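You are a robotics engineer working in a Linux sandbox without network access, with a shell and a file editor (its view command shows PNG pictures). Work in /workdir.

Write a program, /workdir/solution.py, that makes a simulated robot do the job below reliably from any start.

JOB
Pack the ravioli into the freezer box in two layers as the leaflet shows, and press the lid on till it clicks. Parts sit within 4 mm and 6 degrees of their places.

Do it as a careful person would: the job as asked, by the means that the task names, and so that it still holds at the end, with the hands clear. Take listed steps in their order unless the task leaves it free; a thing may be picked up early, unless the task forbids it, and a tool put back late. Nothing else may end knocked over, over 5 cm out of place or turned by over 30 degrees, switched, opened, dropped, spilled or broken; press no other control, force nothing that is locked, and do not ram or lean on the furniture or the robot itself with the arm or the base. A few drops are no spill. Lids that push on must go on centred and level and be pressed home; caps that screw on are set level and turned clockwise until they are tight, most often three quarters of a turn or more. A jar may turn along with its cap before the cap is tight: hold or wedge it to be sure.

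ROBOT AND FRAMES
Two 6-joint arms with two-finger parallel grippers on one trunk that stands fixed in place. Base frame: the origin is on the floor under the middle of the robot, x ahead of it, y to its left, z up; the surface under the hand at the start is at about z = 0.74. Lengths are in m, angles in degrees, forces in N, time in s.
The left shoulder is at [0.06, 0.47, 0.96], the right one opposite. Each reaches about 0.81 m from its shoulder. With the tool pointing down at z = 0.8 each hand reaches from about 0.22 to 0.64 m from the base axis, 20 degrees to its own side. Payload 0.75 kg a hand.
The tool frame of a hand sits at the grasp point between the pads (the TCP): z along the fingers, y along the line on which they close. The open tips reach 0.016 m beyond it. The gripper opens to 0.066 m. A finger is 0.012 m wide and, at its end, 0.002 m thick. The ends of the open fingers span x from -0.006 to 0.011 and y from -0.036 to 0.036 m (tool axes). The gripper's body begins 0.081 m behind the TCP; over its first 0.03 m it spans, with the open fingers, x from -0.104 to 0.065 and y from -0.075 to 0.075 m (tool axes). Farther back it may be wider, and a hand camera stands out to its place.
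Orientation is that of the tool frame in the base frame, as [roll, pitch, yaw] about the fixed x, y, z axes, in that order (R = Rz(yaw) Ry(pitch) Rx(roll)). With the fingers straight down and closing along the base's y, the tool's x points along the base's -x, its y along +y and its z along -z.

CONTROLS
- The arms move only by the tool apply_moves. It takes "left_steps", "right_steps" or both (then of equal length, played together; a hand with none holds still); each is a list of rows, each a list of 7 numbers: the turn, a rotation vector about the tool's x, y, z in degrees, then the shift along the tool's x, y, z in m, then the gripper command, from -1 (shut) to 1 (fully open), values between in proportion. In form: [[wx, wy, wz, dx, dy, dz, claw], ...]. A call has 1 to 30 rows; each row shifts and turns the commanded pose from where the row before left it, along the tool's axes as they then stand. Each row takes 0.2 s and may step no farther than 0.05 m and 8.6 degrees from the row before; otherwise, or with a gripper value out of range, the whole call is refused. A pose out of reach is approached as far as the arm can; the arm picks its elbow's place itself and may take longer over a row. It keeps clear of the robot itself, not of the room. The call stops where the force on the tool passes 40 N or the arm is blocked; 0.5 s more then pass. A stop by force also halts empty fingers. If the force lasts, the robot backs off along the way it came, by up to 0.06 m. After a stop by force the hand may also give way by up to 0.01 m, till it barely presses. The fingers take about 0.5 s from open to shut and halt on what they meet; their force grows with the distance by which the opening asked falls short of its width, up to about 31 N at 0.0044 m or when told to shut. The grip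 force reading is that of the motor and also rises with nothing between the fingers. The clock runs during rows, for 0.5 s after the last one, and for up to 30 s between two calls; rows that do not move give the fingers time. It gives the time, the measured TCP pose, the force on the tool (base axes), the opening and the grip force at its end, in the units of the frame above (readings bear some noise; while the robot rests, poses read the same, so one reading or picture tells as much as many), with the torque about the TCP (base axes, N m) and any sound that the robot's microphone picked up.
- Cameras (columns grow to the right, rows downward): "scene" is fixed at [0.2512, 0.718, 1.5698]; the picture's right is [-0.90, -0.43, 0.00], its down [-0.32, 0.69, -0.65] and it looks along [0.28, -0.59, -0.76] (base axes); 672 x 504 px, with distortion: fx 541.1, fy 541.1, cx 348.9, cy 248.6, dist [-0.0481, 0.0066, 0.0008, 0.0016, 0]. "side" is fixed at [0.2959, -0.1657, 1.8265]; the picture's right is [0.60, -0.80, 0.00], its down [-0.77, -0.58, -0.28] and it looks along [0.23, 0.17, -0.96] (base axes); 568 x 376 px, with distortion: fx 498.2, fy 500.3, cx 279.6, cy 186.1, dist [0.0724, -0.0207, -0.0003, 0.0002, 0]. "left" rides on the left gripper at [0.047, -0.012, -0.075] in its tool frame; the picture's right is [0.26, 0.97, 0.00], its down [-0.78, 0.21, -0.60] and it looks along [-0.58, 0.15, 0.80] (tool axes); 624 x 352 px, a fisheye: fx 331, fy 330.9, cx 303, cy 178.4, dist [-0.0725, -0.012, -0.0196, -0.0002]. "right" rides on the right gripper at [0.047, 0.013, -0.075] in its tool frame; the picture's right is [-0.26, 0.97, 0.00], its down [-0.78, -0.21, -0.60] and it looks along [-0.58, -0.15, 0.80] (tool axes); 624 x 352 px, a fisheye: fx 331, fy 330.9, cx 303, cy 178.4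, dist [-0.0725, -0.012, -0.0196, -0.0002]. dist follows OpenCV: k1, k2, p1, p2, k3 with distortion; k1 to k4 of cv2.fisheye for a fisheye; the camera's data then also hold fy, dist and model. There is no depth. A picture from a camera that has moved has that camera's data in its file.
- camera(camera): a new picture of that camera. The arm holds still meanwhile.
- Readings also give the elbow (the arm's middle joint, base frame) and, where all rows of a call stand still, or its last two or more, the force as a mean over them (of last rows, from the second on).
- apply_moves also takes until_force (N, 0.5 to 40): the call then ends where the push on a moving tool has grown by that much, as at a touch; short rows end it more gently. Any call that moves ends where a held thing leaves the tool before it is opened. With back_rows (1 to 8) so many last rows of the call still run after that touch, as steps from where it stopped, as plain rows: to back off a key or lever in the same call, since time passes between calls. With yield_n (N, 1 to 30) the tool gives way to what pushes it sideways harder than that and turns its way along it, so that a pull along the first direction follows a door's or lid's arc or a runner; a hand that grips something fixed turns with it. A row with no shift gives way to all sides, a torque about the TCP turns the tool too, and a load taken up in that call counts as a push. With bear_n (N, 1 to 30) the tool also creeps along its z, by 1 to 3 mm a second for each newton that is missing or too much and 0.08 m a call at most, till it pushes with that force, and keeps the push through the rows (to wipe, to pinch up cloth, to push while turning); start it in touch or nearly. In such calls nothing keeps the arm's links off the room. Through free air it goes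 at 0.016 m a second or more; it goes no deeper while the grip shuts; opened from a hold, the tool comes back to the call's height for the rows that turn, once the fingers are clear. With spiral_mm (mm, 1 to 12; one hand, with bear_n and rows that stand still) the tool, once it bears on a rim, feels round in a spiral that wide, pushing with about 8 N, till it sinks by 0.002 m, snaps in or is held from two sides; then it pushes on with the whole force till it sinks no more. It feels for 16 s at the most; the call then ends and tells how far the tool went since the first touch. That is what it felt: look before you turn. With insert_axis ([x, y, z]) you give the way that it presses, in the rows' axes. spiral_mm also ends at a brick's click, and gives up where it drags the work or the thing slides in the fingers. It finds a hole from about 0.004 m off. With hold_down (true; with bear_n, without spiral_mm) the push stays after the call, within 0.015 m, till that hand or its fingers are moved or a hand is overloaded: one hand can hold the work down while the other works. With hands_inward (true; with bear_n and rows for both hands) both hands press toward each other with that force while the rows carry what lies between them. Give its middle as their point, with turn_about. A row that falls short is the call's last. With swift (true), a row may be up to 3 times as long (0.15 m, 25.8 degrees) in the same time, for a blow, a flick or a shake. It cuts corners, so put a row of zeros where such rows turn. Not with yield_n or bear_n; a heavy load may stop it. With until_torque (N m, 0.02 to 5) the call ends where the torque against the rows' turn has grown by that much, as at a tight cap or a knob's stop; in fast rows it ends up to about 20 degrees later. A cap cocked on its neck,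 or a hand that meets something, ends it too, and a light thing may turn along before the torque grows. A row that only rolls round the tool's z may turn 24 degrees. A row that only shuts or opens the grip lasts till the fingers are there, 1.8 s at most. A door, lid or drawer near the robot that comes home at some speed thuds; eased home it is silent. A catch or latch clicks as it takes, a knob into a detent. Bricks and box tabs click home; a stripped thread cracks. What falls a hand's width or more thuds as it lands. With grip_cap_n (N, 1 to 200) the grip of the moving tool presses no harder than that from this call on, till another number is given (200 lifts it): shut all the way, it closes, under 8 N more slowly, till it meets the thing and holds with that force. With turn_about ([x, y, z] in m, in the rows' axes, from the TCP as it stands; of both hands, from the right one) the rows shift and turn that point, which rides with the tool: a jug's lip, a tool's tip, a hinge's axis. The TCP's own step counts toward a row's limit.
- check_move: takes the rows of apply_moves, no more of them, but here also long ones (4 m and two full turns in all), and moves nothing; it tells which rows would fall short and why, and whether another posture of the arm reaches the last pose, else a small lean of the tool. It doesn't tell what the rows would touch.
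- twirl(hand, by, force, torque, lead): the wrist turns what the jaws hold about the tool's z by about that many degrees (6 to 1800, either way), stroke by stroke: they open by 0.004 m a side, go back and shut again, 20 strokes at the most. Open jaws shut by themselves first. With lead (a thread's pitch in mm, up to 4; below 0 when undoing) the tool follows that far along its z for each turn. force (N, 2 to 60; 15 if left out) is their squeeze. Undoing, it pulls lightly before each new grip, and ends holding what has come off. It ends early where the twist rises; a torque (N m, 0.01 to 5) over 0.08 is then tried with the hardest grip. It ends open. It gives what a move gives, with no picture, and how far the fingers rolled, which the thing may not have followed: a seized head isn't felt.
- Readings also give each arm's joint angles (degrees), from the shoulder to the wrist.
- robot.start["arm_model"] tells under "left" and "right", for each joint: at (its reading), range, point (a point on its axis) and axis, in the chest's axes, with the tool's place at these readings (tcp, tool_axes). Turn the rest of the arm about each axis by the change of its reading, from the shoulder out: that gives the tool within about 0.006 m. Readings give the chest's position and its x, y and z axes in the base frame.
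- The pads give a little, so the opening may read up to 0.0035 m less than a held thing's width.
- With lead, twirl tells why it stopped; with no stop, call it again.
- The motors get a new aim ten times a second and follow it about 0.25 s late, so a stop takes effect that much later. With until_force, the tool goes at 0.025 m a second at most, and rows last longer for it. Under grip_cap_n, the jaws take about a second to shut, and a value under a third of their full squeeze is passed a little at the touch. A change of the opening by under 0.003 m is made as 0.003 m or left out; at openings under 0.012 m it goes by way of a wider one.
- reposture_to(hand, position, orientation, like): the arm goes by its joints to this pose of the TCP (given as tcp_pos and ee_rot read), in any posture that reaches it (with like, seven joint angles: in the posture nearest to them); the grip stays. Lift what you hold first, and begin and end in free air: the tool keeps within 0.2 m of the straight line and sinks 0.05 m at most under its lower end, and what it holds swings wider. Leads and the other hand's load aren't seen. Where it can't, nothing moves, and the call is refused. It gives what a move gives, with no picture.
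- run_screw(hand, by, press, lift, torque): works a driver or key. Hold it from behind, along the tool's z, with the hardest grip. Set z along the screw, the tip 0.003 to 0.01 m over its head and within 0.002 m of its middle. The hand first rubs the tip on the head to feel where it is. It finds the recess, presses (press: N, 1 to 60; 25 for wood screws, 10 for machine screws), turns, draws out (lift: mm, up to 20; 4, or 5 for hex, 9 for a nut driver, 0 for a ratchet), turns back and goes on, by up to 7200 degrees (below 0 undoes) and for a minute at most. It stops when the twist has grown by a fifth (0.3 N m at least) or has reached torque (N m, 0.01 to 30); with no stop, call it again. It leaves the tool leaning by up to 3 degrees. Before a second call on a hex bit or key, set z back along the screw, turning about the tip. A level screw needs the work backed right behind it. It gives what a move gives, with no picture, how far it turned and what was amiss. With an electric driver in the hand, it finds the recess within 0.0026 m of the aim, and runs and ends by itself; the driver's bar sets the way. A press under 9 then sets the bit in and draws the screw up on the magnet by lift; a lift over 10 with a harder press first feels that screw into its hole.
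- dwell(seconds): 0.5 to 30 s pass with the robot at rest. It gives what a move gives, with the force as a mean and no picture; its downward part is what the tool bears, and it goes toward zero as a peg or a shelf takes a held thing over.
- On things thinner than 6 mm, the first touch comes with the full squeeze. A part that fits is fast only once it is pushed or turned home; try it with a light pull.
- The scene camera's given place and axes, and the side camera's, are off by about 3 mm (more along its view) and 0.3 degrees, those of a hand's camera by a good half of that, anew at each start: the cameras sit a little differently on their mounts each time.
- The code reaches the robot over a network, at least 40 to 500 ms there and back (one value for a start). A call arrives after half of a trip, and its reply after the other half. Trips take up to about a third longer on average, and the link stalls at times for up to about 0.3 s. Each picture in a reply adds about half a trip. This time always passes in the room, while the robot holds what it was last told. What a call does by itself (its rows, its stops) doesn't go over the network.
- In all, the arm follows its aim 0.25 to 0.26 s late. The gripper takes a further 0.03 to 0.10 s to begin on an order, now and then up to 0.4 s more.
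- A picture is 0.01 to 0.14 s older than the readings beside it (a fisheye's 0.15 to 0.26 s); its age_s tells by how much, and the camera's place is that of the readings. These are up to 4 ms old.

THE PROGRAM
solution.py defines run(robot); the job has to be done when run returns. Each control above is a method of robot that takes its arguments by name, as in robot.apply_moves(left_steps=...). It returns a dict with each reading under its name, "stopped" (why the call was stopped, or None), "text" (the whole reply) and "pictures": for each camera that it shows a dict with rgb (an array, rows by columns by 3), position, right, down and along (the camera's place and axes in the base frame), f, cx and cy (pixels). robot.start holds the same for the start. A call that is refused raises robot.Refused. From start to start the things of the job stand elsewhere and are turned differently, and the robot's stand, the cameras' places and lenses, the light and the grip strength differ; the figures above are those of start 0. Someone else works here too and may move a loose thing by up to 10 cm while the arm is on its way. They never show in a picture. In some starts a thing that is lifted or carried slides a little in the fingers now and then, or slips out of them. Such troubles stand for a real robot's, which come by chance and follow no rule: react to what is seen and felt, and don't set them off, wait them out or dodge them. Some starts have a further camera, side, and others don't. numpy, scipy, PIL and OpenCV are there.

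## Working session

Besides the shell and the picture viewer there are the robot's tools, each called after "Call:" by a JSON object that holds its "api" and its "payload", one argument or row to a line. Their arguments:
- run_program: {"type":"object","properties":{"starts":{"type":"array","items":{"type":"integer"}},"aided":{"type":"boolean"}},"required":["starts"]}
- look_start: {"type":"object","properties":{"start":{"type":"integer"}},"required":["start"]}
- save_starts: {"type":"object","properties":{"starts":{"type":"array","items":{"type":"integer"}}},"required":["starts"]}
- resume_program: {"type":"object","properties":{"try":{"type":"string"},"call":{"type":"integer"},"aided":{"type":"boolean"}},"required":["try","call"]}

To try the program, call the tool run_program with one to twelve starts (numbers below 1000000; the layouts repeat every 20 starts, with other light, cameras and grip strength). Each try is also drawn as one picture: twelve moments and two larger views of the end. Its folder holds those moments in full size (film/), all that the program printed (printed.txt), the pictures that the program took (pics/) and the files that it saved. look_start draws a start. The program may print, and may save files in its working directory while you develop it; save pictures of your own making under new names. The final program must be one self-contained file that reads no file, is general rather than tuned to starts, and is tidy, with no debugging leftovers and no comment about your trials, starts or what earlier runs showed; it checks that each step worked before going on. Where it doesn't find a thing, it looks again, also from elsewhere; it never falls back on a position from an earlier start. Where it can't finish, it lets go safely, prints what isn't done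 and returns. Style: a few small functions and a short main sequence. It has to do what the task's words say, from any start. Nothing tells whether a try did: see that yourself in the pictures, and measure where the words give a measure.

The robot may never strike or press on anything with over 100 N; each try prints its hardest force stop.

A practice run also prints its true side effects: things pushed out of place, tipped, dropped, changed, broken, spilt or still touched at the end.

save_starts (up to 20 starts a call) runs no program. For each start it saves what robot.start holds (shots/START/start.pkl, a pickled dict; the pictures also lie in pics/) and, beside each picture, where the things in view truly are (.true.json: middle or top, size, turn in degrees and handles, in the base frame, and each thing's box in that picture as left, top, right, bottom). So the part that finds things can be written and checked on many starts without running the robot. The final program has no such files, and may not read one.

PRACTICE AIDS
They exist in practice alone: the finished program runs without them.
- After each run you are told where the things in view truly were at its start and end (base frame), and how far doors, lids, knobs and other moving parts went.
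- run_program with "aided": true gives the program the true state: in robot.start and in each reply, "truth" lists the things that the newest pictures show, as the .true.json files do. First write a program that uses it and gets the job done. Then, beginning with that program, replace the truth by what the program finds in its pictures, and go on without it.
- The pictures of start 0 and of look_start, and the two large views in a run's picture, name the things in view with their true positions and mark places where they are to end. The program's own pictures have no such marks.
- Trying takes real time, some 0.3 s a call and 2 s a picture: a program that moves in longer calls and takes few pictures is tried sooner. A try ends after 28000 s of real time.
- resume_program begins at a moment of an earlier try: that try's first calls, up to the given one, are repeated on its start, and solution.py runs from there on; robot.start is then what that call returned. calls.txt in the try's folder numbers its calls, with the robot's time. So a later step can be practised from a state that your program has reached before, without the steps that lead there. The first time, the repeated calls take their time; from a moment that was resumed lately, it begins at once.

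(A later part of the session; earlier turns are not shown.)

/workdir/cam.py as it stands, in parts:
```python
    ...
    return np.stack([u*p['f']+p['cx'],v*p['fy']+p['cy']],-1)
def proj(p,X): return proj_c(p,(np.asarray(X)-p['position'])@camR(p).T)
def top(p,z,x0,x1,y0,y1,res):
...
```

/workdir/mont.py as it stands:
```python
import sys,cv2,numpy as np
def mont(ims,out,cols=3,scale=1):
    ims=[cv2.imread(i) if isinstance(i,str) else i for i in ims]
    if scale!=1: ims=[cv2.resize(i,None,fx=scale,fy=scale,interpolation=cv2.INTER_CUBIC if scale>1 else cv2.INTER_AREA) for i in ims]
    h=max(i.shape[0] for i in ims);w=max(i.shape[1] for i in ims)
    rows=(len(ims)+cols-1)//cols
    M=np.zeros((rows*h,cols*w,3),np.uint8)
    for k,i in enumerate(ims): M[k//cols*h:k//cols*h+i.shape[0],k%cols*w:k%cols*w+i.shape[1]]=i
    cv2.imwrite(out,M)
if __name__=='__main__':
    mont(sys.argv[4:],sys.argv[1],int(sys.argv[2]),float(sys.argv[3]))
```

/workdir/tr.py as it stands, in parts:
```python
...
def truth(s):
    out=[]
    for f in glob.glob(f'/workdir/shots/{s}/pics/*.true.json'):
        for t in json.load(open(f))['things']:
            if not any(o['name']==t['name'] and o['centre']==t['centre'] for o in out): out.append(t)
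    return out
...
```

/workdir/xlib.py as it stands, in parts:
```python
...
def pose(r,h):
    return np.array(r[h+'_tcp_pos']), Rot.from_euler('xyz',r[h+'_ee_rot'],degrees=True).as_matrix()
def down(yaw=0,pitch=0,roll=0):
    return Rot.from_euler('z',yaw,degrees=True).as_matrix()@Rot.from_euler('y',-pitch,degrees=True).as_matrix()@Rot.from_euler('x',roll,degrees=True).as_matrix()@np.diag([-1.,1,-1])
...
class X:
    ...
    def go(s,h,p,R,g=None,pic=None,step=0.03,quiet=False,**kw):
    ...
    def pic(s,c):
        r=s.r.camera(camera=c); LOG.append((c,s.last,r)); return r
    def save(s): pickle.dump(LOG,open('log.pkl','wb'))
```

View /workdir/v/a.png

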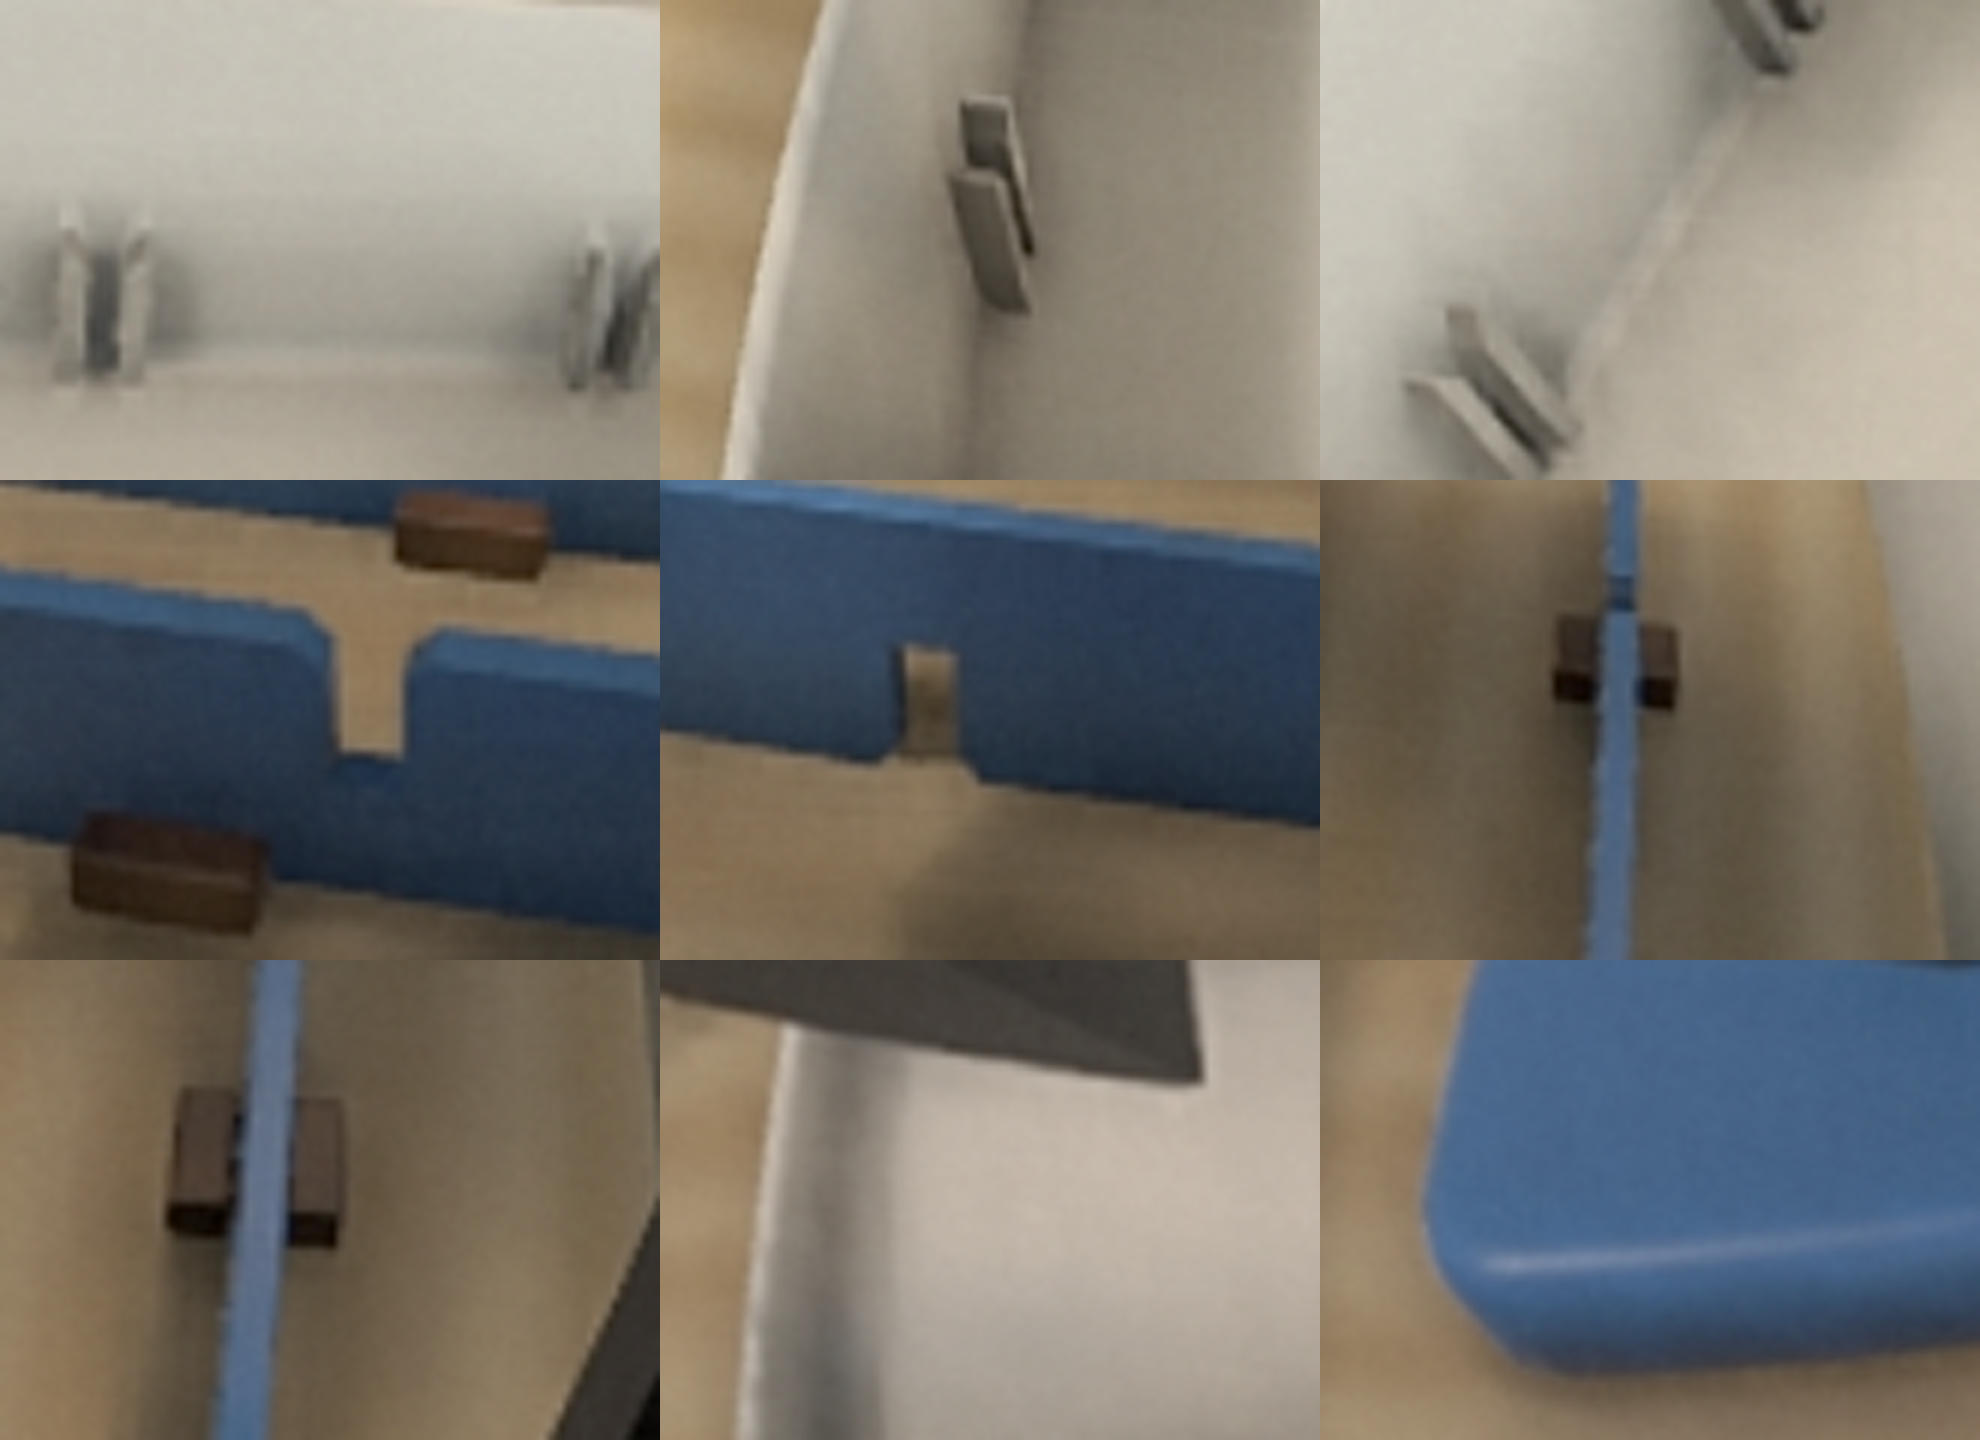

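```bash
cd /workdir; cat > vis.py <<'E'
import numpy as np, cv2
from scipy.spatial.transform import Rotation as Rot

def frame(p=(0,0,0), R=None, yaw=None):
    T=np.eye(4); T[:3,3]=p
    if yaw is not None: R=Rot.from_euler('z',yaw,degrees=True).as_matrix()
    if R is not None: T[:3,:3]=R
    return T
def apply(T,P): return P@T[:3,:3].T+T[:3,3]
inv=np.linalg.inv
def slab(lx,ly,levels,radius=0.0,at=(0,0)):
    """levels: (z, inset)"""
    a=np.radians(np.concatenate([np.array([0,30,60,90])+90*k for k in range(4)]))
    sx=np.repeat([1,-1,-1,1],4); sy=np.repeat([1,1,-1,-1],4); out=[]
    for z,i in levels:
        r=max(radius-i,0)
        out.append(np.c_[sx*(lx/2-i-r)+r*np.cos(a)+at[0], sy*(ly/2-i-r)+r*np.sin(a)+at[1], np.full(16,z)])
    return np.unique(np.vstack(out).round(6),axis=0)/1000
def turned(profile):
    a=np.linspace(0,2*np.pi,32,endpoint=False)
    return np.vstack([np.c_[r*np.cos(a),r*np.sin(a),np.full(32,z)] for r,z in profile])/1000

class View:
    def __init__(s,pic):
        s.pic=pic
        U,_,V=np.linalg.svd(np.array([pic['right'],pic['down'],pic['along']],float).T)
        s.T=frame(pic['position'],U@V); s.eye=s.T[:3,3]
        rgb=cv2.GaussianBlur(pic['rgb'].astype(np.float32),(0,0),0.8)
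        L=np.log(rgb+12); r,g,b=L[...,0],L[...,1],L[...,2]
        s.rgb=rgb
        s.maps=dict(blue=b-r, white=L.min(2)*1.5, dark=-L.mean(2)*4, orange=r-b, green=2*g-r-b, pink=r+b-2*g)
        s.hidden=np.zeros(r.shape,np.float32)
        if pic['model']=='fisheye':
            top=np.percentile(rgb.max(2),90)
            dark=((rgb.max(2)<0.36*top)&(np.ptp(L,axis=2)<0.3)).astype(np.uint8)
            dark=cv2.morphologyEx(dark,cv2.MORPH_OPEN,np.ones((7,7),np.uint8))
            s.hidden=cv2.dilate(dark,np.ones((9,9),np.uint8)).astype(np.float32)
    def project(s,X):
        p=s.pic; X=(X-s.eye)@s.T[:3,:3]; d=p['dist']
        r=np.hypot(X[...,0],X[...,1])+1e-12; t=np.arctan2(r,X[...,2])
        if p['model']=='fisheye':
            t2=np.minimum(t,1.15)**2
            k=t*(1+t2*(d[0]+t2*(d[1]+t2*(d[2]+t2*d[3]))))/r
            u,v=X[...,0]*k,X[...,1]*k
        else:
            k=np.tan(np.minimum(t,1.0))/r
            x,y=X[...,0]*k,X[...,1]*k; r2=x*x+y*y; k=1+r2*(d[0]+r2*(d[1]+r2*d[4]))
            u=x*k+2*d[2]*x*y+d[3]*(r2+2*x*x); v=y*k+d[2]*(r2+2*y*y)+2*d[3]*x*y
        return np.stack([u*p['f']+p['cx'],v*p['fy']+p['cy']],-1)
    def sample(s,img,uv,outside=0):
        m=uv.reshape(-1,uv.shape[-2],2).astype(np.float32)
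        return cv2.remap(img,m,None,cv2.INTER_LINEAR,borderValue=outside).reshape(uv.shape[:-1])

def hull(V,eye):
    """outline of a convex body seen from eye: ordered vertices and the planes' outward normals"""
    D=V-eye; D/=np.linalg.norm(D,axis=1,keepdims=True)
    w=D.mean(0); w/=np.linalg.norm(w); u=np.cross(w,[0.3,0.5,0.81]); u/=np.linalg.norm(u); v=np.cross(w,u)
    Q=np.c_[D@u,D@v]/np.maximum(D@w,0.02)[:,None]
    A=V[cv2.convexHull(Q.astype(np.float32),returnPoints=False)[:,0]]
    N=np.cross(A-eye,np.roll(A,-1,0)-eye); N/=np.linalg.norm(N,axis=1,keepdims=True)+1e-15
    return A, N*-np.sign((N@w).sum())
def outline(model,eye,spacing):
    """model: list of (vertices, cue, group)"""
    H=[hull(p[0],eye) for p in model]; Ps,Ts,Ns,Cs=[],[],[],[]
    for i,(A,N) in enumerate(H):
        E=np.roll(A,-1,0)-A; l=np.linalg.norm(E,axis=1)+1e-12; c=np.r_[0,np.cumsum(l)]
        t=np.arange(spacing/2,c[-1],spacing); k=np.searchsorted(c,t)-1
        P=A[k]+E[k]*((t-c[k])/l[k])[:,None]; keep=np.ones(len(P),bool)
        for j,(B,M) in enumerate(H):
            depth=((P-eye)@M.T).max(1)
            if j!=i and model[j][1]==model[i][1]: keep&=depth>0.0008
        Ps.append(P[keep]);Ts.append((E/l[:,None])[k][keep]);Ns.append(N[k][keep]);Cs+=[model[i][1]]*int(keep.sum())
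    return np.vstack(Ps),np.vstack(Ts),np.vstack(Ns),np.array(Cs)

def profiles(view,model,T,reach,spacing):
    P,E,N,C=outline(model,apply(inv(T),view.eye),spacing)
    X=apply(T,P); uv=view.project(X); R=T[:3,:3]
    t=view.project(X+1e-4*E@R.T)-uv; n=np.c_[t[:,1],-t[:,0]]; lt=np.linalg.norm(t,axis=1); n/=lt[:,None]+1e-12
    n*=np.sign(((view.project(X+1e-4*N@R.T)-uv)*n).sum(1))[:,None]
    off=np.arange(-reach-1,reach+1.1,1.0 if reach>8 else 0.5); k=1 if reach>8 else 2
    line=uv[:,None]+off[None,:,None]*n[:,None]
    val=np.zeros(line.shape[:2],np.float32)
    for c in set(C): val[C==c]=view.sample(view.maps[c],line[C==c])
    hid=view.sample(view.hidden,line,1)>0.01
    G=val[:,:-2*k]-val[:,2*k:]; hid=hid[:,:-2*k]|hid[:,2*k:]
    G[hid]=0
    seen=~hid[:,hid.shape[1]//2]
    return X,uv,n,off[k:-k],G,seen,np.minimum(lt/1e-4*spacing/4,1),C

def fit(view,model,T0,sigma,widths=(24,16,10,6,4,2.5,1.5,1.5),spacing=0.003,start=None,floor=0.04):
    """sigma: prior spread (x,y,z m; rx,ry,rz deg) about T0 in base axes"""
    T=(T0 if start is None else start).copy(); prior=1/np.r_[sigma[:3],np.radians(sigma[3:])]**2
    for w in widths:
        X,uv,n,off,G,seen,size,C=profiles(view,model,T,int(2*w+1),spacing)
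        J=np.zeros((len(X),6)); c=T[:3,3]
        for a in range(3):
            e=np.eye(3)[a]
            J[:,a]=((view.project(X+1e-5*e)-uv)*n).sum(1)/1e-5
            J[:,3+a]=((view.project(X+1e-5*np.cross(e,X-c))-uv)*n).sum(1)/1e-5
        G=np.maximum(G-floor,0); G=G*G
        G=G/(G.max(1,keepdims=True)+0.01)
        d0=np.r_[c-T0[:3,3],Rot.from_matrix(T[:3,:3]@T0[:3,:3].T).as_rotvec()]
        d=np.zeros(6)
        for _ in range(4):
            W=G*np.exp(-0.5*((off[None]-(J@d)[:,None])/w)**2); s=W.sum(1)
            r=(W@off)/(s+1e-9); q=W.max(1); wt=size*q/(q+0.15)/(4*(1+0.25*w*w))
            Hs=J.T@(J*wt[:,None])+np.diag(prior)
            d=np.linalg.solve(Hs,J.T@(wt*r)-prior*d0)
        T[:3,3]+=d[:3]; T[:3,:3]=Rot.from_rotvec(d[3:]).as_matrix()@T[:3,:3]
    good=(q>0.3)&(abs(r-J@d)<1.2)
    return T,dict(score=(size*good*seen).sum()/((size*seen).sum()+3),n=(size*seen).sum(),cov=np.sqrt(np.diag(inv(Hs))),uv=uv,good=good,seen=seen,res=r-J@d,X=X,C=C)
def draw(view,infos,s=2,flip=None):
    im=cv2.resize(view.pic['rgb'][:,:,::-1],None,fx=s,fy=s,interpolation=cv2.INTER_CUBIC)
    for f in infos:
        for p,g,v in zip(f['uv'],f['good'],f['seen']):
            cv2.circle(im,tuple(np.round(((p+0.5)*s-0.5)*4).astype(int).clip(-99999,99999).tolist()),5,(0,255,0) if g else (0,0,255) if v else (255,0,255),-1,cv2.LINE_AA,2)
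    return im[::-1,::-1].copy() if view.pic['model']=='fisheye' else im
def show(T): return f"{(T[:3,3]*1000).round(1)} {Rot.from_matrix(T[:3,:3]).as_euler('zyx',degrees=True)[::-1].round(1)}"
E
cat > t1.py <<'E'
import pickle
from vis import *; from mont import mont
np.set_printoptions(suppress=True,linewidth=160)
L=pickle.load(open('runs/003_start0/log.pkl','rb'))
BOX=[(slab(192,132,[(0,2),(2,0),(53.3,0),(54,0.7)],4),'white'),(slab(187,127,[(53.7,0)],2),'dark')]
ims=[]
for i in (0,3,5,6,7,8):
    c,last,r=L[i]; v=View(r['pictures'][c])
    b=[t for t in r['truth'] if t['name']=='freezer box'][0] if isinstance(r['truth'],list) else None
    T0=frame([*b['centre'][:2],0.752],yaw=b['yaw'])
    # prior about the camera: try a few starts
    best=None
    for rv in ([0,0,0],[0,3,0],[0,-3,0],[3,0,0],[-3,0,0]):
        R=Rot.from_rotvec(rv,degrees=True).as_matrix(); tcp=np.array(last[c+'_tcp_pos'])
        S=frame(tcp-R@tcp,R)@T0
        T,f=fit(v,BOX,T0,[.015,.015,.015,4,4,4],start=S)
        if best is None or f['score']>best[1]['score']: best=T,f
    T,f=best
    print(i,show(T0),'->',show(T),round(f['score'],2),round(f['n']),(f['cov']*[1e3,1e3,1e3,57,57,57]).round(2))
    ims.append(draw(v,[f],1.5))
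mont(ims,'v/a.png',2)
E
python3 t1.py
```

```text
0 [575.   0. 752.] [ -0.   0. -90.] -> [599.1 -14.1 753. ] [  4.3   5.7 -94.2] 0.44 141 [3.49 3.91 2.54 0.72 0.52 1.34]
3 [575.   0. 752.] [ -0.   0. -90.] -> [551.4  -8.  768.6] [ -1.1  -3.1 -89.7] 0.67 190 [1.76 0.59 1.75 0.64 0.51 0.51]
5 [575.   0. 752.] [ -0.   0. -90.] -> [583.2  -5.  768.6] [ -3.5   0.2 -86.6] 0.51 163 [2.1  2.3  1.75 0.57 0.72 0.86]
6 [575.   0. 752.] [ -0.   0. -90.] -> [575.3   2.6 749.1] [ -3.3   3.2 -87. ] 0.76 293 [0.47 0.23 0.45 0.33 0.26 0.24]
7 [575.   0. 752.] [ -0.   0. -90.] -> [575.3   5.5 751.5] [ -1.4   3.4 -85.9] 0.68 275 [0.4  0.19 0.48 0.44 0.21 0.24]
8 [575.   1. 752.] [ -0.   0. -90.] -> [580.7   5.9 752.9] [ -3.2   3.6 -86.5] 0.82 244 [0.25 0.35 0.24 0.16 0.23 0.17]
```

View /workdir/v/a.png

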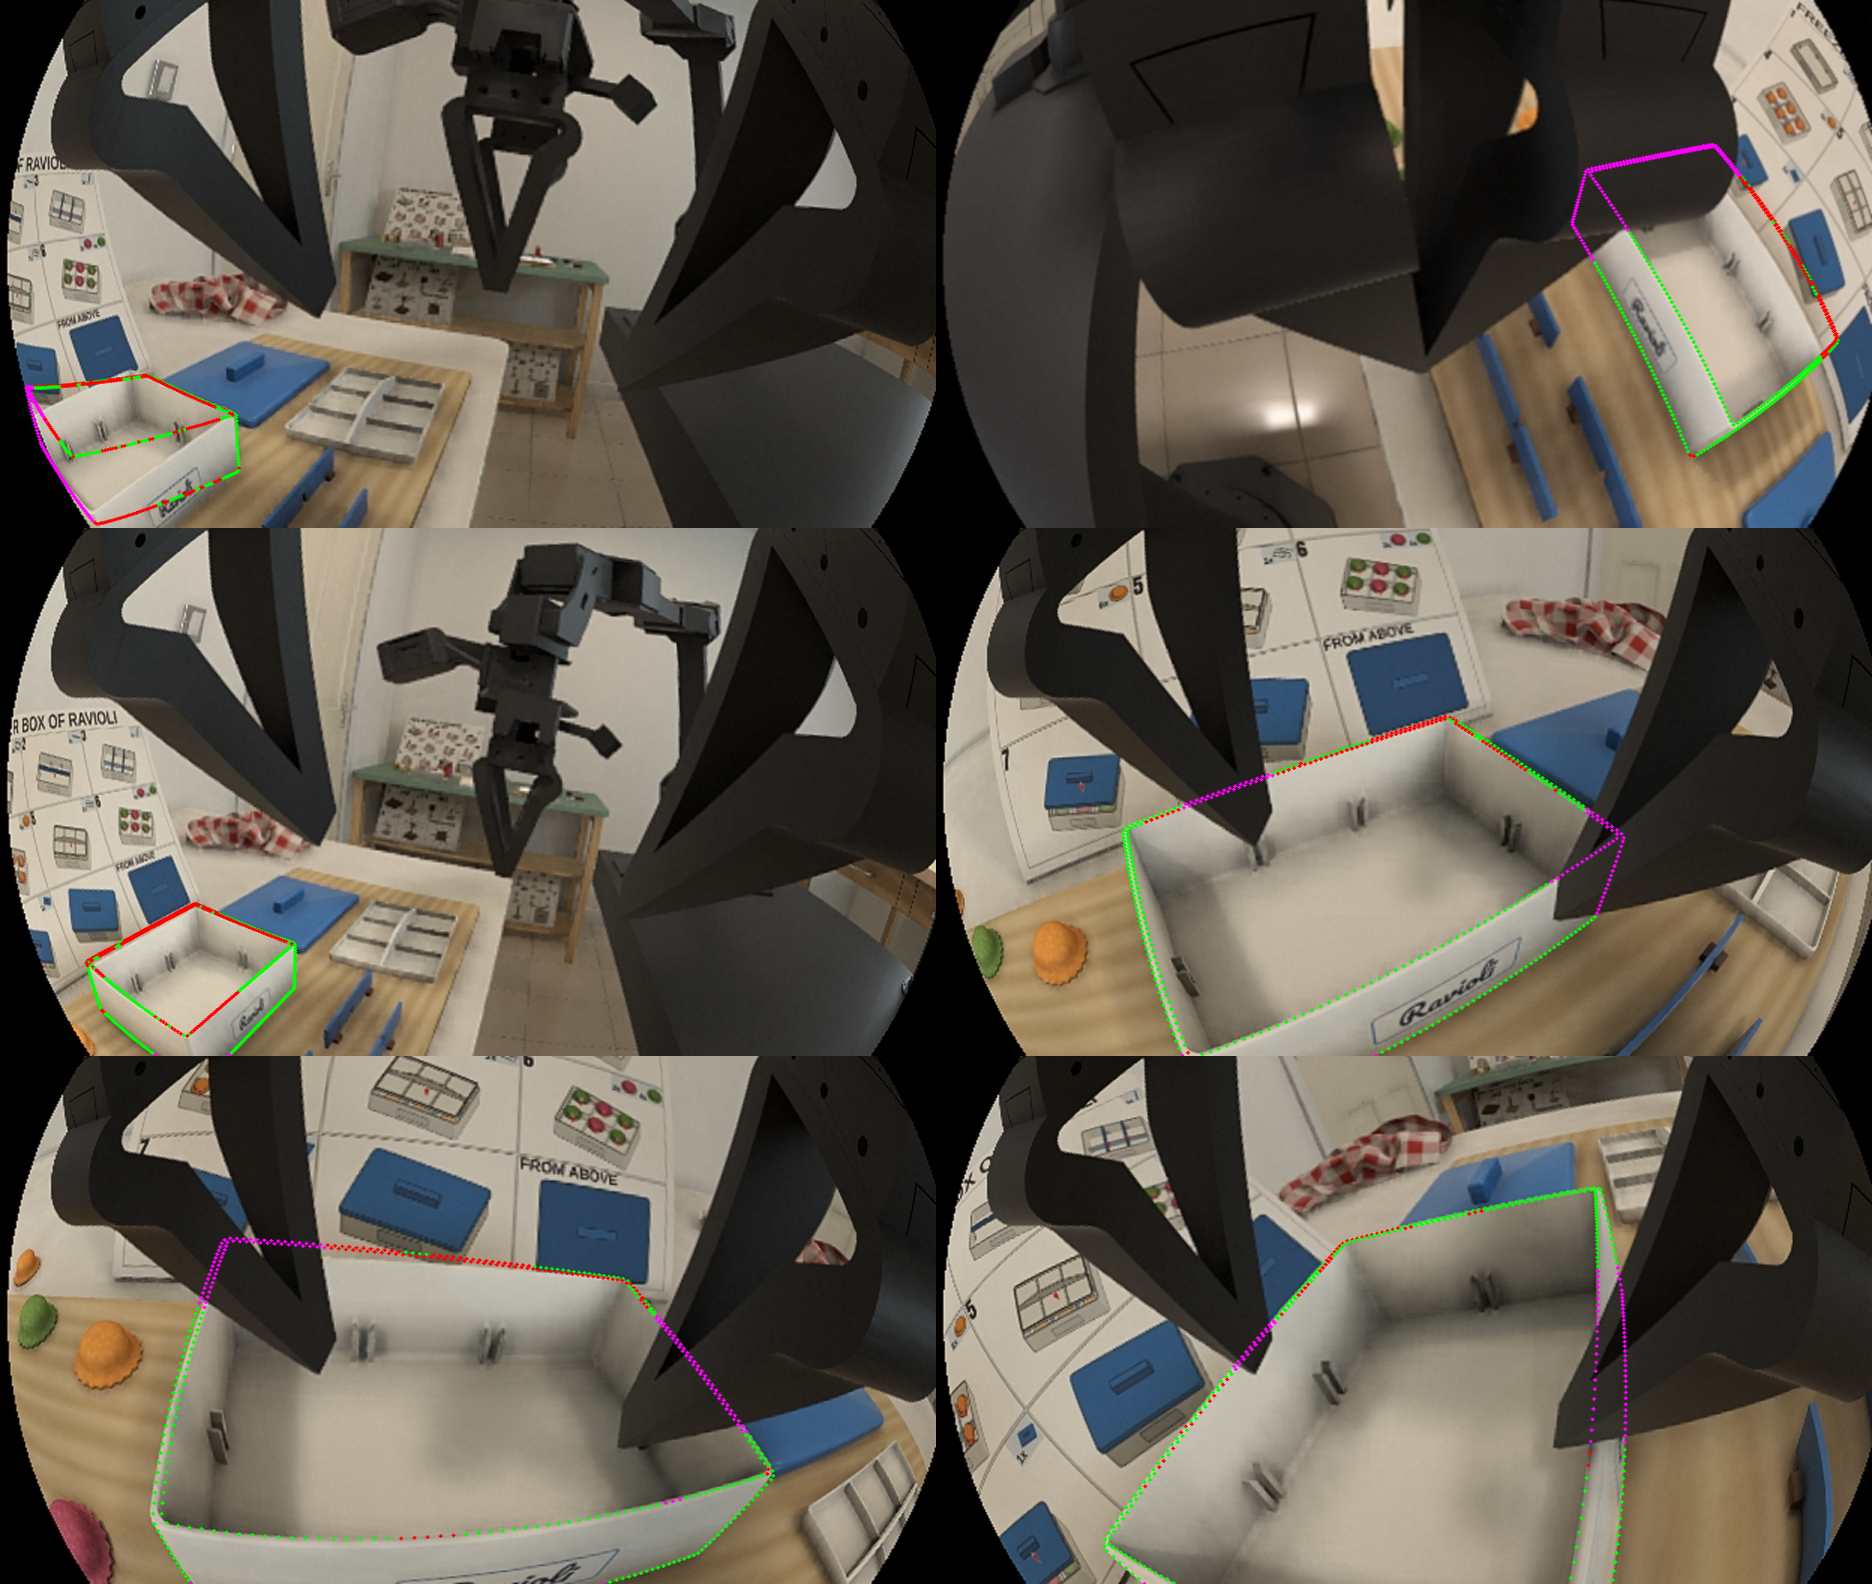

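```bash
cd /workdir; cat > t2.py <<'E'
import pickle
from vis import *; from mont import mont
np.set_printoptions(suppress=True,linewidth=160)
L=pickle.load(open('runs/003_start0/log.pkl','rb'))
names=set()
for c,last,r in L:
    for t in r['truth']: names.add(t['name'])
print(names); print(L[16][2]['truth'][:6])
def LID(lx=199,ly=139,h=10,r=7,e=3,hx=60,hy=12,hh=24): return [(slab(lx,ly,[(0,0.5),(0.5,0),(h-e,0),(h-0.3*e,0.3*e),(h,e)],r),'blue')]
from scipy.optimize import minimize
views=[]
for s in range(20):
    P=pickle.load(open(f'shots/{s}/start.pkl','rb'))['pictures']
    from tr import truth
    D=[t for t in truth(s) if t['name']=='long divider'][0]
    for c in ('scene','side'):
        v=View(P[c]); T0=frame([D['centre'][0]+0.195,D['centre'][1]-0.265,0.752],yaw=90)
        T,f=fit(v,LID(),T0,[.02,.02,.0003,.05,.05,4],widths=(8,6,4,2.5,1.5,1.5))
        if c=='scene' or s in(6,11): print(s,c,show(T),(T[:2,3]-D['centre'][:2]).round(3),round(f['score'],2))
        if f['score']>0.8: views.append((v,T))
def cost(**k):
    c=0
    for v,T0 in views:
        T,f=fit(v,LID(**k),T0,[.02,.02,.0003,.05,.05,4],widths=(1.5,1.5))
        c+=np.mean(np.minimum(f['res'][f['seen']]**2,1))
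    return c/len(views)
for h in (6,8,10,12,14):
    print(h,[round(cost(h=h,lx=192+d,ly=132+d),3) for d in (2,4,6,8,10)])
E
python3 t2.py
```

```text
{'freezer box', 'short divider', 'green raviolo', 'box shelf', 'pink raviolo', 'long divider', 'orange raviolo'}
[{'name': 'freezer box', 'centre': [0.563, -0.002, 0.779], 'size': [0.192, 0.132, 0.054], 'yaw': -86.0, 'tilt': 0, 'foot_top_z': [0.752, 0.806]}, {'name': 'long divider', 'centre': [0.4, 0.002, 0.763], 'size': [0.184, 0.003, 0.022], 'yaw': -90.0, 'tilt': 0, 'foot_top_z': [0.752, 0.774]}, {'name': 'short divider', 'centre': [0.445, 0.078, 0.763], 'size': [0.124, 0.003, 0.022], 'yaw': -90.0, 'tilt': 0, 'foot_top_z': [0.752, 0.774]}, {'name': 'short divider', 'centre': [0.445, -0.078, 0.763], 'size': [0.124, 0.003, 0.022], 'yaw': -90.0, 'tilt': 0, 'foot_top_z': [0.752, 0.774]}, {'name': 'box shelf', 'centre': [0.447, -0.26, 0.765], 'size': [0.183, 0.123, 0.026], 'yaw': -88.0, 'tilt': 0, 'foot_top_z': [0.752, 0.778]}, {'name': 'orange raviolo', 'centre': [0.489, 0.452, 0.757], 'size': [0.046, 0.046, 0.017], 'yaw': -160.0, 'tilt': 22, 'foot_top_z': [0.737, 0.776]}]
0 scene [ 597.9 -270.7  752. ] [ 0.   0.  89.8] [ 0.198 -0.271] 0.95
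1 scene [ 556.1 -270.2  752. ] [ 0.   0.  90.4] [ 0.211 -0.273] 0.74
2 scene [ 485.8 -308.9  752. ] [ 0.  -0.  89.5] [ 0.193 -0.268] 0.95
3 scene [ 554.6 -415.3  752. ] [-0.   0.  89.9] [ 0.205 -0.265] 0.97
4 scene [ 553.  -308.5  752. ] [-0.  -0.  90.1] [ 0.203 -0.258] 0.97
5 scene [ 508.1 -305.9  752. ] [ 0. -0. 90.] [ 0.208 -0.256] 0.79
6 scene [ 493.7 -250.8  752. ] [-0.   0.  89.5] [ 0.206 -0.261] 0.54
6 side [ 487.5 -256.2  752. ] [ 0.  -0.  89.6] [ 0.199 -0.266] 0.95
7 scene [ 509.5 -366.3  752. ] [ 0.   0.  90.8] [ 0.214 -0.271] 0.95
8 scene [ 506.2 -300.3  752. ] [ 0.  -0.  90.2] [ 0.206 -0.25 ] 0.91
9 scene [ 550.1 -261.1  752. ] [-0. -0. 90.] [ 0.2   -0.261] 0.97
10 scene [ 600.5 -222.1  752. ] [ 0.   0.  89.7] [ 0.209 -0.285] 0.71
11 scene [ 502.9 -309.   752. ] [ 0.   0.  90.3] [ 0.203 -0.259] 0.54
11 side [ 508. -309.  752.] [-0.   0.  88.7] [ 0.208 -0.259] 0.47
12 scene [ 555.8 -362.1  752. ] [-0.   0.  89.9] [ 0.206 -0.262] 0.97
13 scene [ 504.8 -372.2  752. ] [ 0.   0.  90.5] [ 0.205 -0.272] 0.75
14 scene [ 504.9 -367.4  752. ] [ 0. -0. 90.] [ 0.205 -0.267] 0.95
15 scene [ 550.9 -305.7  752. ] [ 0.   0.  90.1] [ 0.201 -0.256] 0.95
16 scene [ 500.1 -260.2  752. ] [-0.   0.  90.2] [ 0.2  -0.26] 0.97
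17 scene [ 511.  -318.7  752. ] [ 0.  -0.  89.9] [ 0.211 -0.269] 0.95
18 scene [ 555.8 -221.3  752. ] [ 0.   0.  89.9] [ 0.206 -0.271] 0.94
19 scene [ 575.2 -275.9  752. ] [ 0.   0.  90.3] [ 0.225 -0.276] 0.61
6 [np.float64(0.62), np.float64(0.365), np.float64(0.128), np.float64(0.04), np.float64(0.125)]
8 [np.float64(0.5), np.float64(0.237), np.float64(0.059), np.float64(0.054), np.float64(0.217)]
10 [np.float64(0.386), np.float64(0.141), np.float64(0.044), np.float64(0.121), np.float64(0.353)]
12 [np.float64(0.278), np.float64(0.098), np.float64(0.081), np.float64(0.232), np.float64(0.49)]
14 [np.float64(0.211), np.float64(0.105), np.float64(0.163), np.float64(0.359), np.float64(0.61)]
```

```bash
cd /workdir; cat > e.py <<'E'
def run(robot):
    x=X(robot); go=lambda *a,**k: x.go(*a,quiet=True,**k)
    rng=np.random.default_rng(0)
    D=[t for t in robot.start['truth'] if t['name']=='long divider'][0]['centre']
    lid=np.array([D[0]+0.2,D[1]-0.265,0])
    go('left',[0.35,0.35,1.0],down())
    for yaw,p in ((0,0),(45,10),(90,0),(135,0),(90,17),(-45,17),(-90,0),(-130,0),(-45,0),(0,20)):
        R=down(yaw,p)
        go('right',lid+[0,-0.01,0.85]+R[:,0]*[1,1,0]*(0.02+p*0.002),R,pic=True)
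    sh=np.array([D[0]+0.047,D[1]-0.26,0])
    for yaw,p in ((0,0),(90,0),(90,20),(-90,0),(0,20)):
        R=down(yaw,p)
        go('right',sh+[0,0,0.85]+R[:,0]*[1,1,0]*(0.02+p*0.002),R,pic=True)
    go('right',[0.33,-0.06,0.85],down(0),pic=True)
    go('right',[0.36,-0.06,0.85],down(60,15),pic=True)
    for p,R in (([0.45,0.25,0.86],down()),([0.45,0.25,0.86],down(-60)),([0.45,0.25,0.86],down(60)),([0.55,0.3,0.85],down(-20,20)),([0.36,0.3,0.85],down(20,0))):
        go('left',p,R,pic=True)
    FR=[]
    for c,R in ((lid+[0,-0.07,0.84],down(90)),(np.array([0.38,-0.06,0.84]),down(50,15))):
        for i in range(45):
            s=rng.choice([0.002,0.004,0.008,0.015])
            p=c+np.clip(rng.normal(0,s,3),-0.02,0.02)*[0.7,0.7,1]; Q=Rot.from_rotvec(rng.normal(0,s*150,3),degrees=True).as_matrix()@R
            r=go('right',p,Q)
            if r: FR.append((p,Q,{k:v for k,v in r.items() if k.startswith('right')}))
    pickle.dump((FR,robot.start['arm_model']),open('fr.pkl','wb'))
    x.save()
E
cat xlib.py e.py > solution.py
```

```text
(no output)
```

Call:
{"api": "run_program", "payload": {
  "starts": [0,12],
  "aided": true
}}

```text
start 0: the program ran to its end; ended at 142 s after 135 calls; force stops 0; side effects: none; picture: runs/004_start0/film.png
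truly, at the start (base frame, m): freezer box middle [0.575, 0.0, 0.779], turned -90.0 degrees; long divider middle [0.4, 0.0, 0.763], turned -90.0 degrees; short divider middle [0.445, 0.078, 0.763], turned -90.0 degrees; short divider middle [0.445, -0.078, 0.763], turned -90.0 degrees; box shelf middle [0.447, -0.26, 0.765], turned -88.0 degrees; orange raviolo middle [0.489, 0.452, 0.757], turned -160.0 degrees; orange raviolo middle [0.544, 0.244, 0.761], turned 120.0 degrees; orange raviolo middle [0.735, 0.334, 0.749], turned -34.0 degrees; orange raviolo middle [0.629, 0.168, 0.761], turned -177.0 degrees; orange raviolo middle [0.524, 0.355, 0.761], turned -66.0 degrees; orange raviolo middle [0.605, 0.321, 0.761], turned 90.0 degrees; green raviolo middle [0.382, 0.254, 0.761], turned 86.0 degrees; pink raviolo middle [0.516, 0.16, 0.761], turned -31.0 degrees; green raviolo middle [0.65, 0.248, 0.761], turned -51.0 degrees; green raviolo middle [0.388, 0.178, 0.761], turned -20.0 degrees; pink raviolo middle [0.378, 0.366, 0.761], turned 53.0 degrees
truly, at the end (base frame, m): freezer box middle [0.575, 0.0, 0.779], turned -90.0 degrees; long divider middle [0.4, 0.0, 0.763], turned -90.0 degrees; short divider middle [0.445, 0.078, 0.763], turned -90.0 degrees; short divider middle [0.445, -0.078, 0.763], turned -90.0 degrees; box shelf middle [0.447, -0.26, 0.765], turned -88.0 degrees; orange raviolo middle [0.489, 0.452, 0.757], turned -160.0 degrees; orange raviolo middle [0.544, 0.244, 0.761], turned 120.0 degrees; orange raviolo middle [0.735, 0.334, 0.749], turned -34.0 degrees; orange raviolo middle [0.629, 0.168, 0.761], turned -177.0 degrees; orange raviolo middle [0.524, 0.355, 0.761], turned -66.0 degrees; orange raviolo middle [0.605,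 0.321, 0.761], turned 90.0 degrees; green raviolo middle [0.382, 0.254, 0.761], turned 86.0 degrees; pink raviolo middle [0.516, 0.16, 0.761], turned -31.0 degrees; green raviolo middle [0.65, 0.248, 0.761], turned -51.0 degrees; green raviolo middle [0.388, 0.178, 0.761], turned -20.0 degrees; pink raviolo middle [0.378, 0.366, 0.761], turned 53.0 degrees

start 12: the program ran to its end; ended at 190 s after 135 calls; force stops 0; side effects: none; picture: runs/004_start12/film.png
truly, at the start (base frame, m): freezer box middle [0.525, -0.1, 0.779], turned -90.0 degrees; long divider middle [0.35, -0.1, 0.763], turned -90.0 degrees; short divider middle [0.395, -0.022, 0.763], turned -90.0 degrees; short divider middle [0.395, -0.178, 0.763], turned -90.0 degrees; box shelf middle [0.397, -0.36, 0.765], turned -88.0 degrees; orange raviolo middle [0.431, 0.189, 0.761], turned 132.0 degrees; orange raviolo middle [0.361, 0.315, 0.761], turned 97.0 degrees; orange raviolo middle [0.543, 0.363, 0.749], turned -78.0 degrees; orange raviolo middle [0.6, 0.07, 0.761], turned -29.0 degrees; orange raviolo middle [0.524, 0.224, 0.761], turned -66.0 degrees; orange raviolo middle [0.69, 0.31, 0.749], turned -137.0 degrees; green raviolo middle [0.449, 0.296, 0.761], turned 36.0 degrees; pink raviolo middle [0.404, 0.097, 0.761], turned -158.0 degrees; green raviolo middle [0.616, 0.157, 0.761], turned 95.0 degrees; green raviolo middle [0.514, 0.057, 0.761], turned 37.0 degrees; pink raviolo middle [0.355, 0.189, 0.761], turned 19.0 degrees
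truly, at the end (base frame, m): freezer box middle [0.525, -0.1, 0.779], turned -90.0 degrees; long divider middle [0.35, -0.1, 0.763], turned -90.0 degrees; short divider middle [0.395, -0.022, 0.763], turned -90.0 degrees; short divider middle [0.395, -0.178, 0.763], turned -90.0 degrees; box shelf middle [0.397, -0.36, 0.765], turned -88.0 degrees; orange raviolo middle [0.431, 0.189, 0.761], turned 132.0 degrees; orange raviolo middle [0.361, 0.315, 0.761], turned 97.0 degrees; orange raviolo middle [0.543, 0.363, 0.749], turned -78.0 degrees; orange raviolo middle [0.6, 0.07, 0.761], turned -29.0 degrees; orange raviolo middle [0.524, 0.224, 0.761], turned -66.0 degrees; orange raviolo middle [0.69, 0.31, 0.749], turned -137.0 degrees; green raviolo middle [0.449, 0.296, 0.761], turned 36.0 degrees; pink raviolo middle [0.404, 0.097, 0.761], turned -158.0 degrees; green raviolo middle [0.616, 0.157, 0.761], turned 95.0 degrees; green raviolo middle [0.514, 0.057, 0.761], turned 37.0 degrees; pink raviolo middle [0.355, 0.189, 0.761], turned 19.0 degrees
```

```bash
cd /workdir; ls runs; cat > kin.py <<'E'
import numpy as np
from scipy.spatial.transform import Rotation as Rot
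class Kin:
    def __init__(s,m):
        k=[0,1,3,4,5,6]; s.q0=np.radians(np.array(m['at'])[k]); s.P=np.array(m['point'])[k]+[0,0,0.96]; s.A=np.array(m['axis'])[k]; s.A/=np.linalg.norm(s.A,axis=1,keepdims=True)
        s.p=np.array(m['tcp'])+[0,0,0.96]; s.R=Rot.from_matrix(np.array(m['tool_axes']).T).as_matrix()
    def fk(s,q):
        R=np.eye(3);t=np.zeros(3);ax=[];pt=[]
        for a,p,d in zip(s.A,s.P,q-s.q0):
            ax.append(R@a);pt.append(R@p+t); Q=Rot.from_rotvec(a*d).as_matrix(); t=t+R@(p-Q@p); R=R@Q
        p=R@s.p+t; ax=np.array(ax)
        return p,R@s.R,np.vstack([np.cross(ax,p-np.array(pt)).T,ax.T])
    def ik(s,p,R,q):
        q=q.copy()
        for _ in range(20):
            a,B,J=s.fk(q); e=np.r_[p-a,Rot.from_matrix(R@B.T).as_rotvec()]; q+=np.linalg.solve(J,e)
            if abs(e).max()<1e-7: break
        return q
E
cat > t3.py <<'E'
import pickle,glob,numpy as np
from kin import *; from xlib import pose
import matplotlib; matplotlib.use('Agg'); import matplotlib.pyplot as plt
np.set_printoptions(suppress=True,linewidth=160,precision=2)
fig,ax=plt.subplots(4,6,figsize=(19,10))
for k,f in enumerate(sorted(glob.glob('runs/*/fr.pkl'))[-2:]):
    FR,m=pickle.load(open(f,'rb')); K=Kin(m['right']); Q=[];C=[];dd=[]
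    for p,R,r in FR:
        qr=np.radians(np.array(r['right_joint angles'])[[0,1,3,4,5,6]])
        q=K.ik(*pose(r,'right'),qr); Q.append(q); C.append(K.ik(p,R,qr)); dd.append(q-qr)
    Q=np.degrees(Q);C=np.degrees(C); print(len(Q),np.degrees(np.mean(dd,0)),np.degrees(np.std(dd,0)),Q[10],Q[-1])
    for h,sl in enumerate((slice(1,45),slice(46,None))):
        for j in range(6):
            a=ax[2*k+h,j]; a.plot((C[1:]-Q[:-1])[sl,j],(C-Q)[1:][sl,j],'.'); a.grid(); a.set_xlim(-4,4)
plt.tight_layout(); plt.savefig('v/a.png',dpi=90)
E
python3 t3.py
```

```text
002_start0
003_start0
004_start0
004_start12Traceback (most recent call last):
  File "/workdir/t3.py", line 3, in <module>
    import matplotlib; matplotlib.use('Agg'); import matplotlib.pyplot as plt
    ^^^^^^^^^^^^^^^^^
ModuleNotFoundError: No module named 'matplotlib'
```

```bash
cd /workdir; ls -l --time-style=full-iso runs/004*/ | grep -E "pkl|film.png|solution"; cat > t3.py <<'E'
import pickle,glob,numpy as np,cv2
from kin import *; from xlib import pose
from mont import mont
np.set_printoptions(suppress=True,linewidth=160,precision=2)
def plot(x,y,xl=3,yl=1.5):
    im=np.full((240,300,3),255,np.uint8); f=lambda a,b:(int(150+a/xl*150),int(120-b/yl*120))
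    for g in np.arange(-3,3.1,0.5):
        c=(0,0,0) if abs(g)<1e-6 else (220,220,220)
        cv2.line(im,f(g,-9),f(g,9),c); cv2.line(im,f(-9,g),f(9,g),c)
    for a,b in zip(x,y): cv2.circle(im,f(np.clip(a,-2.95,2.95),b),2,(0,0,255),-1)
    cv2.rectangle(im,(0,0),(299,239),(255,0,0)); return im
ims=[]
for k,f in enumerate(sorted(glob.glob('runs/*/fr.pkl'))[-2:]):
    FR,m=pickle.load(open(f,'rb')); K=Kin(m['right']); Q=[];C=[];dd=[]
    for p,R,r in FR:
        qr=np.radians(np.array(r['right_joint angles'])[[0,1,3,4,5,6]])
        q=K.ik(*pose(r,'right'),qr); Q.append(q); C.append(K.ik(p,R,qr)); dd.append(q-qr)
    Q=np.degrees(Q);C=np.degrees(C); print(len(Q),np.degrees(np.mean(dd,0)),np.degrees(np.std(dd,0)),Q[10],Q[-1])
    for h,sl in enumerate((slice(1,44),slice(46,None))):
        for j in range(6): ims.append(plot((C[1:]-Q[:-1])[sl,j],(C-Q)[1:][sl,j]))
mont(ims,'v/a.png',6)
E
python3 t3.py
```

```text
-rw-r--r-- 1 agent agent  1262256 1970-01-01 00:00:00.000000000 +0000 film.png
-rw-r--r-- 1 agent agent    56483 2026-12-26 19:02:40.175880739 +0000 fr.pkl
-rw-r--r-- 1 agent agent 14650261 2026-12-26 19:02:40.187023433 +0000 log.pkl
-rw-r--r-- 1 agent agent     3462 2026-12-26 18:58:35.945676926 +0000 solution.py
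-rw-r--r-- 1 agent agent  1342708 1970-01-01 00:00:00.000000000 +0000 film.png
-rw-r--r-- 1 agent agent    56483 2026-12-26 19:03:31.165806529 +0000 fr.pkl
-rw-r--r-- 1 agent agent 14650115 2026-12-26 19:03:31.175025297 +0000 log.pkl
-rw-r--r-- 1 agent agent     3462 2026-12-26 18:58:37.096810007 +0000 solution.py
90 [-0.   -0.01 -0.    0.01  0.01 -0.01] [0.03 0.05 0.07 0.05 0.07 0.05] [ 16.75  55.18  41.12  -3.71  85.13 -74.63] [52.31 31.79 87.98 -0.79 45.48  3.03]
90 [-0.01  0.01 -0.   -0.    0.    0.  ] [0.03 0.04 0.06 0.05 0.06 0.06] [  7.53  37.32  75.16  -4.28  68.41 -82.39] [52.51 32.02 88.21 -1.18 45.16  3.22]
```

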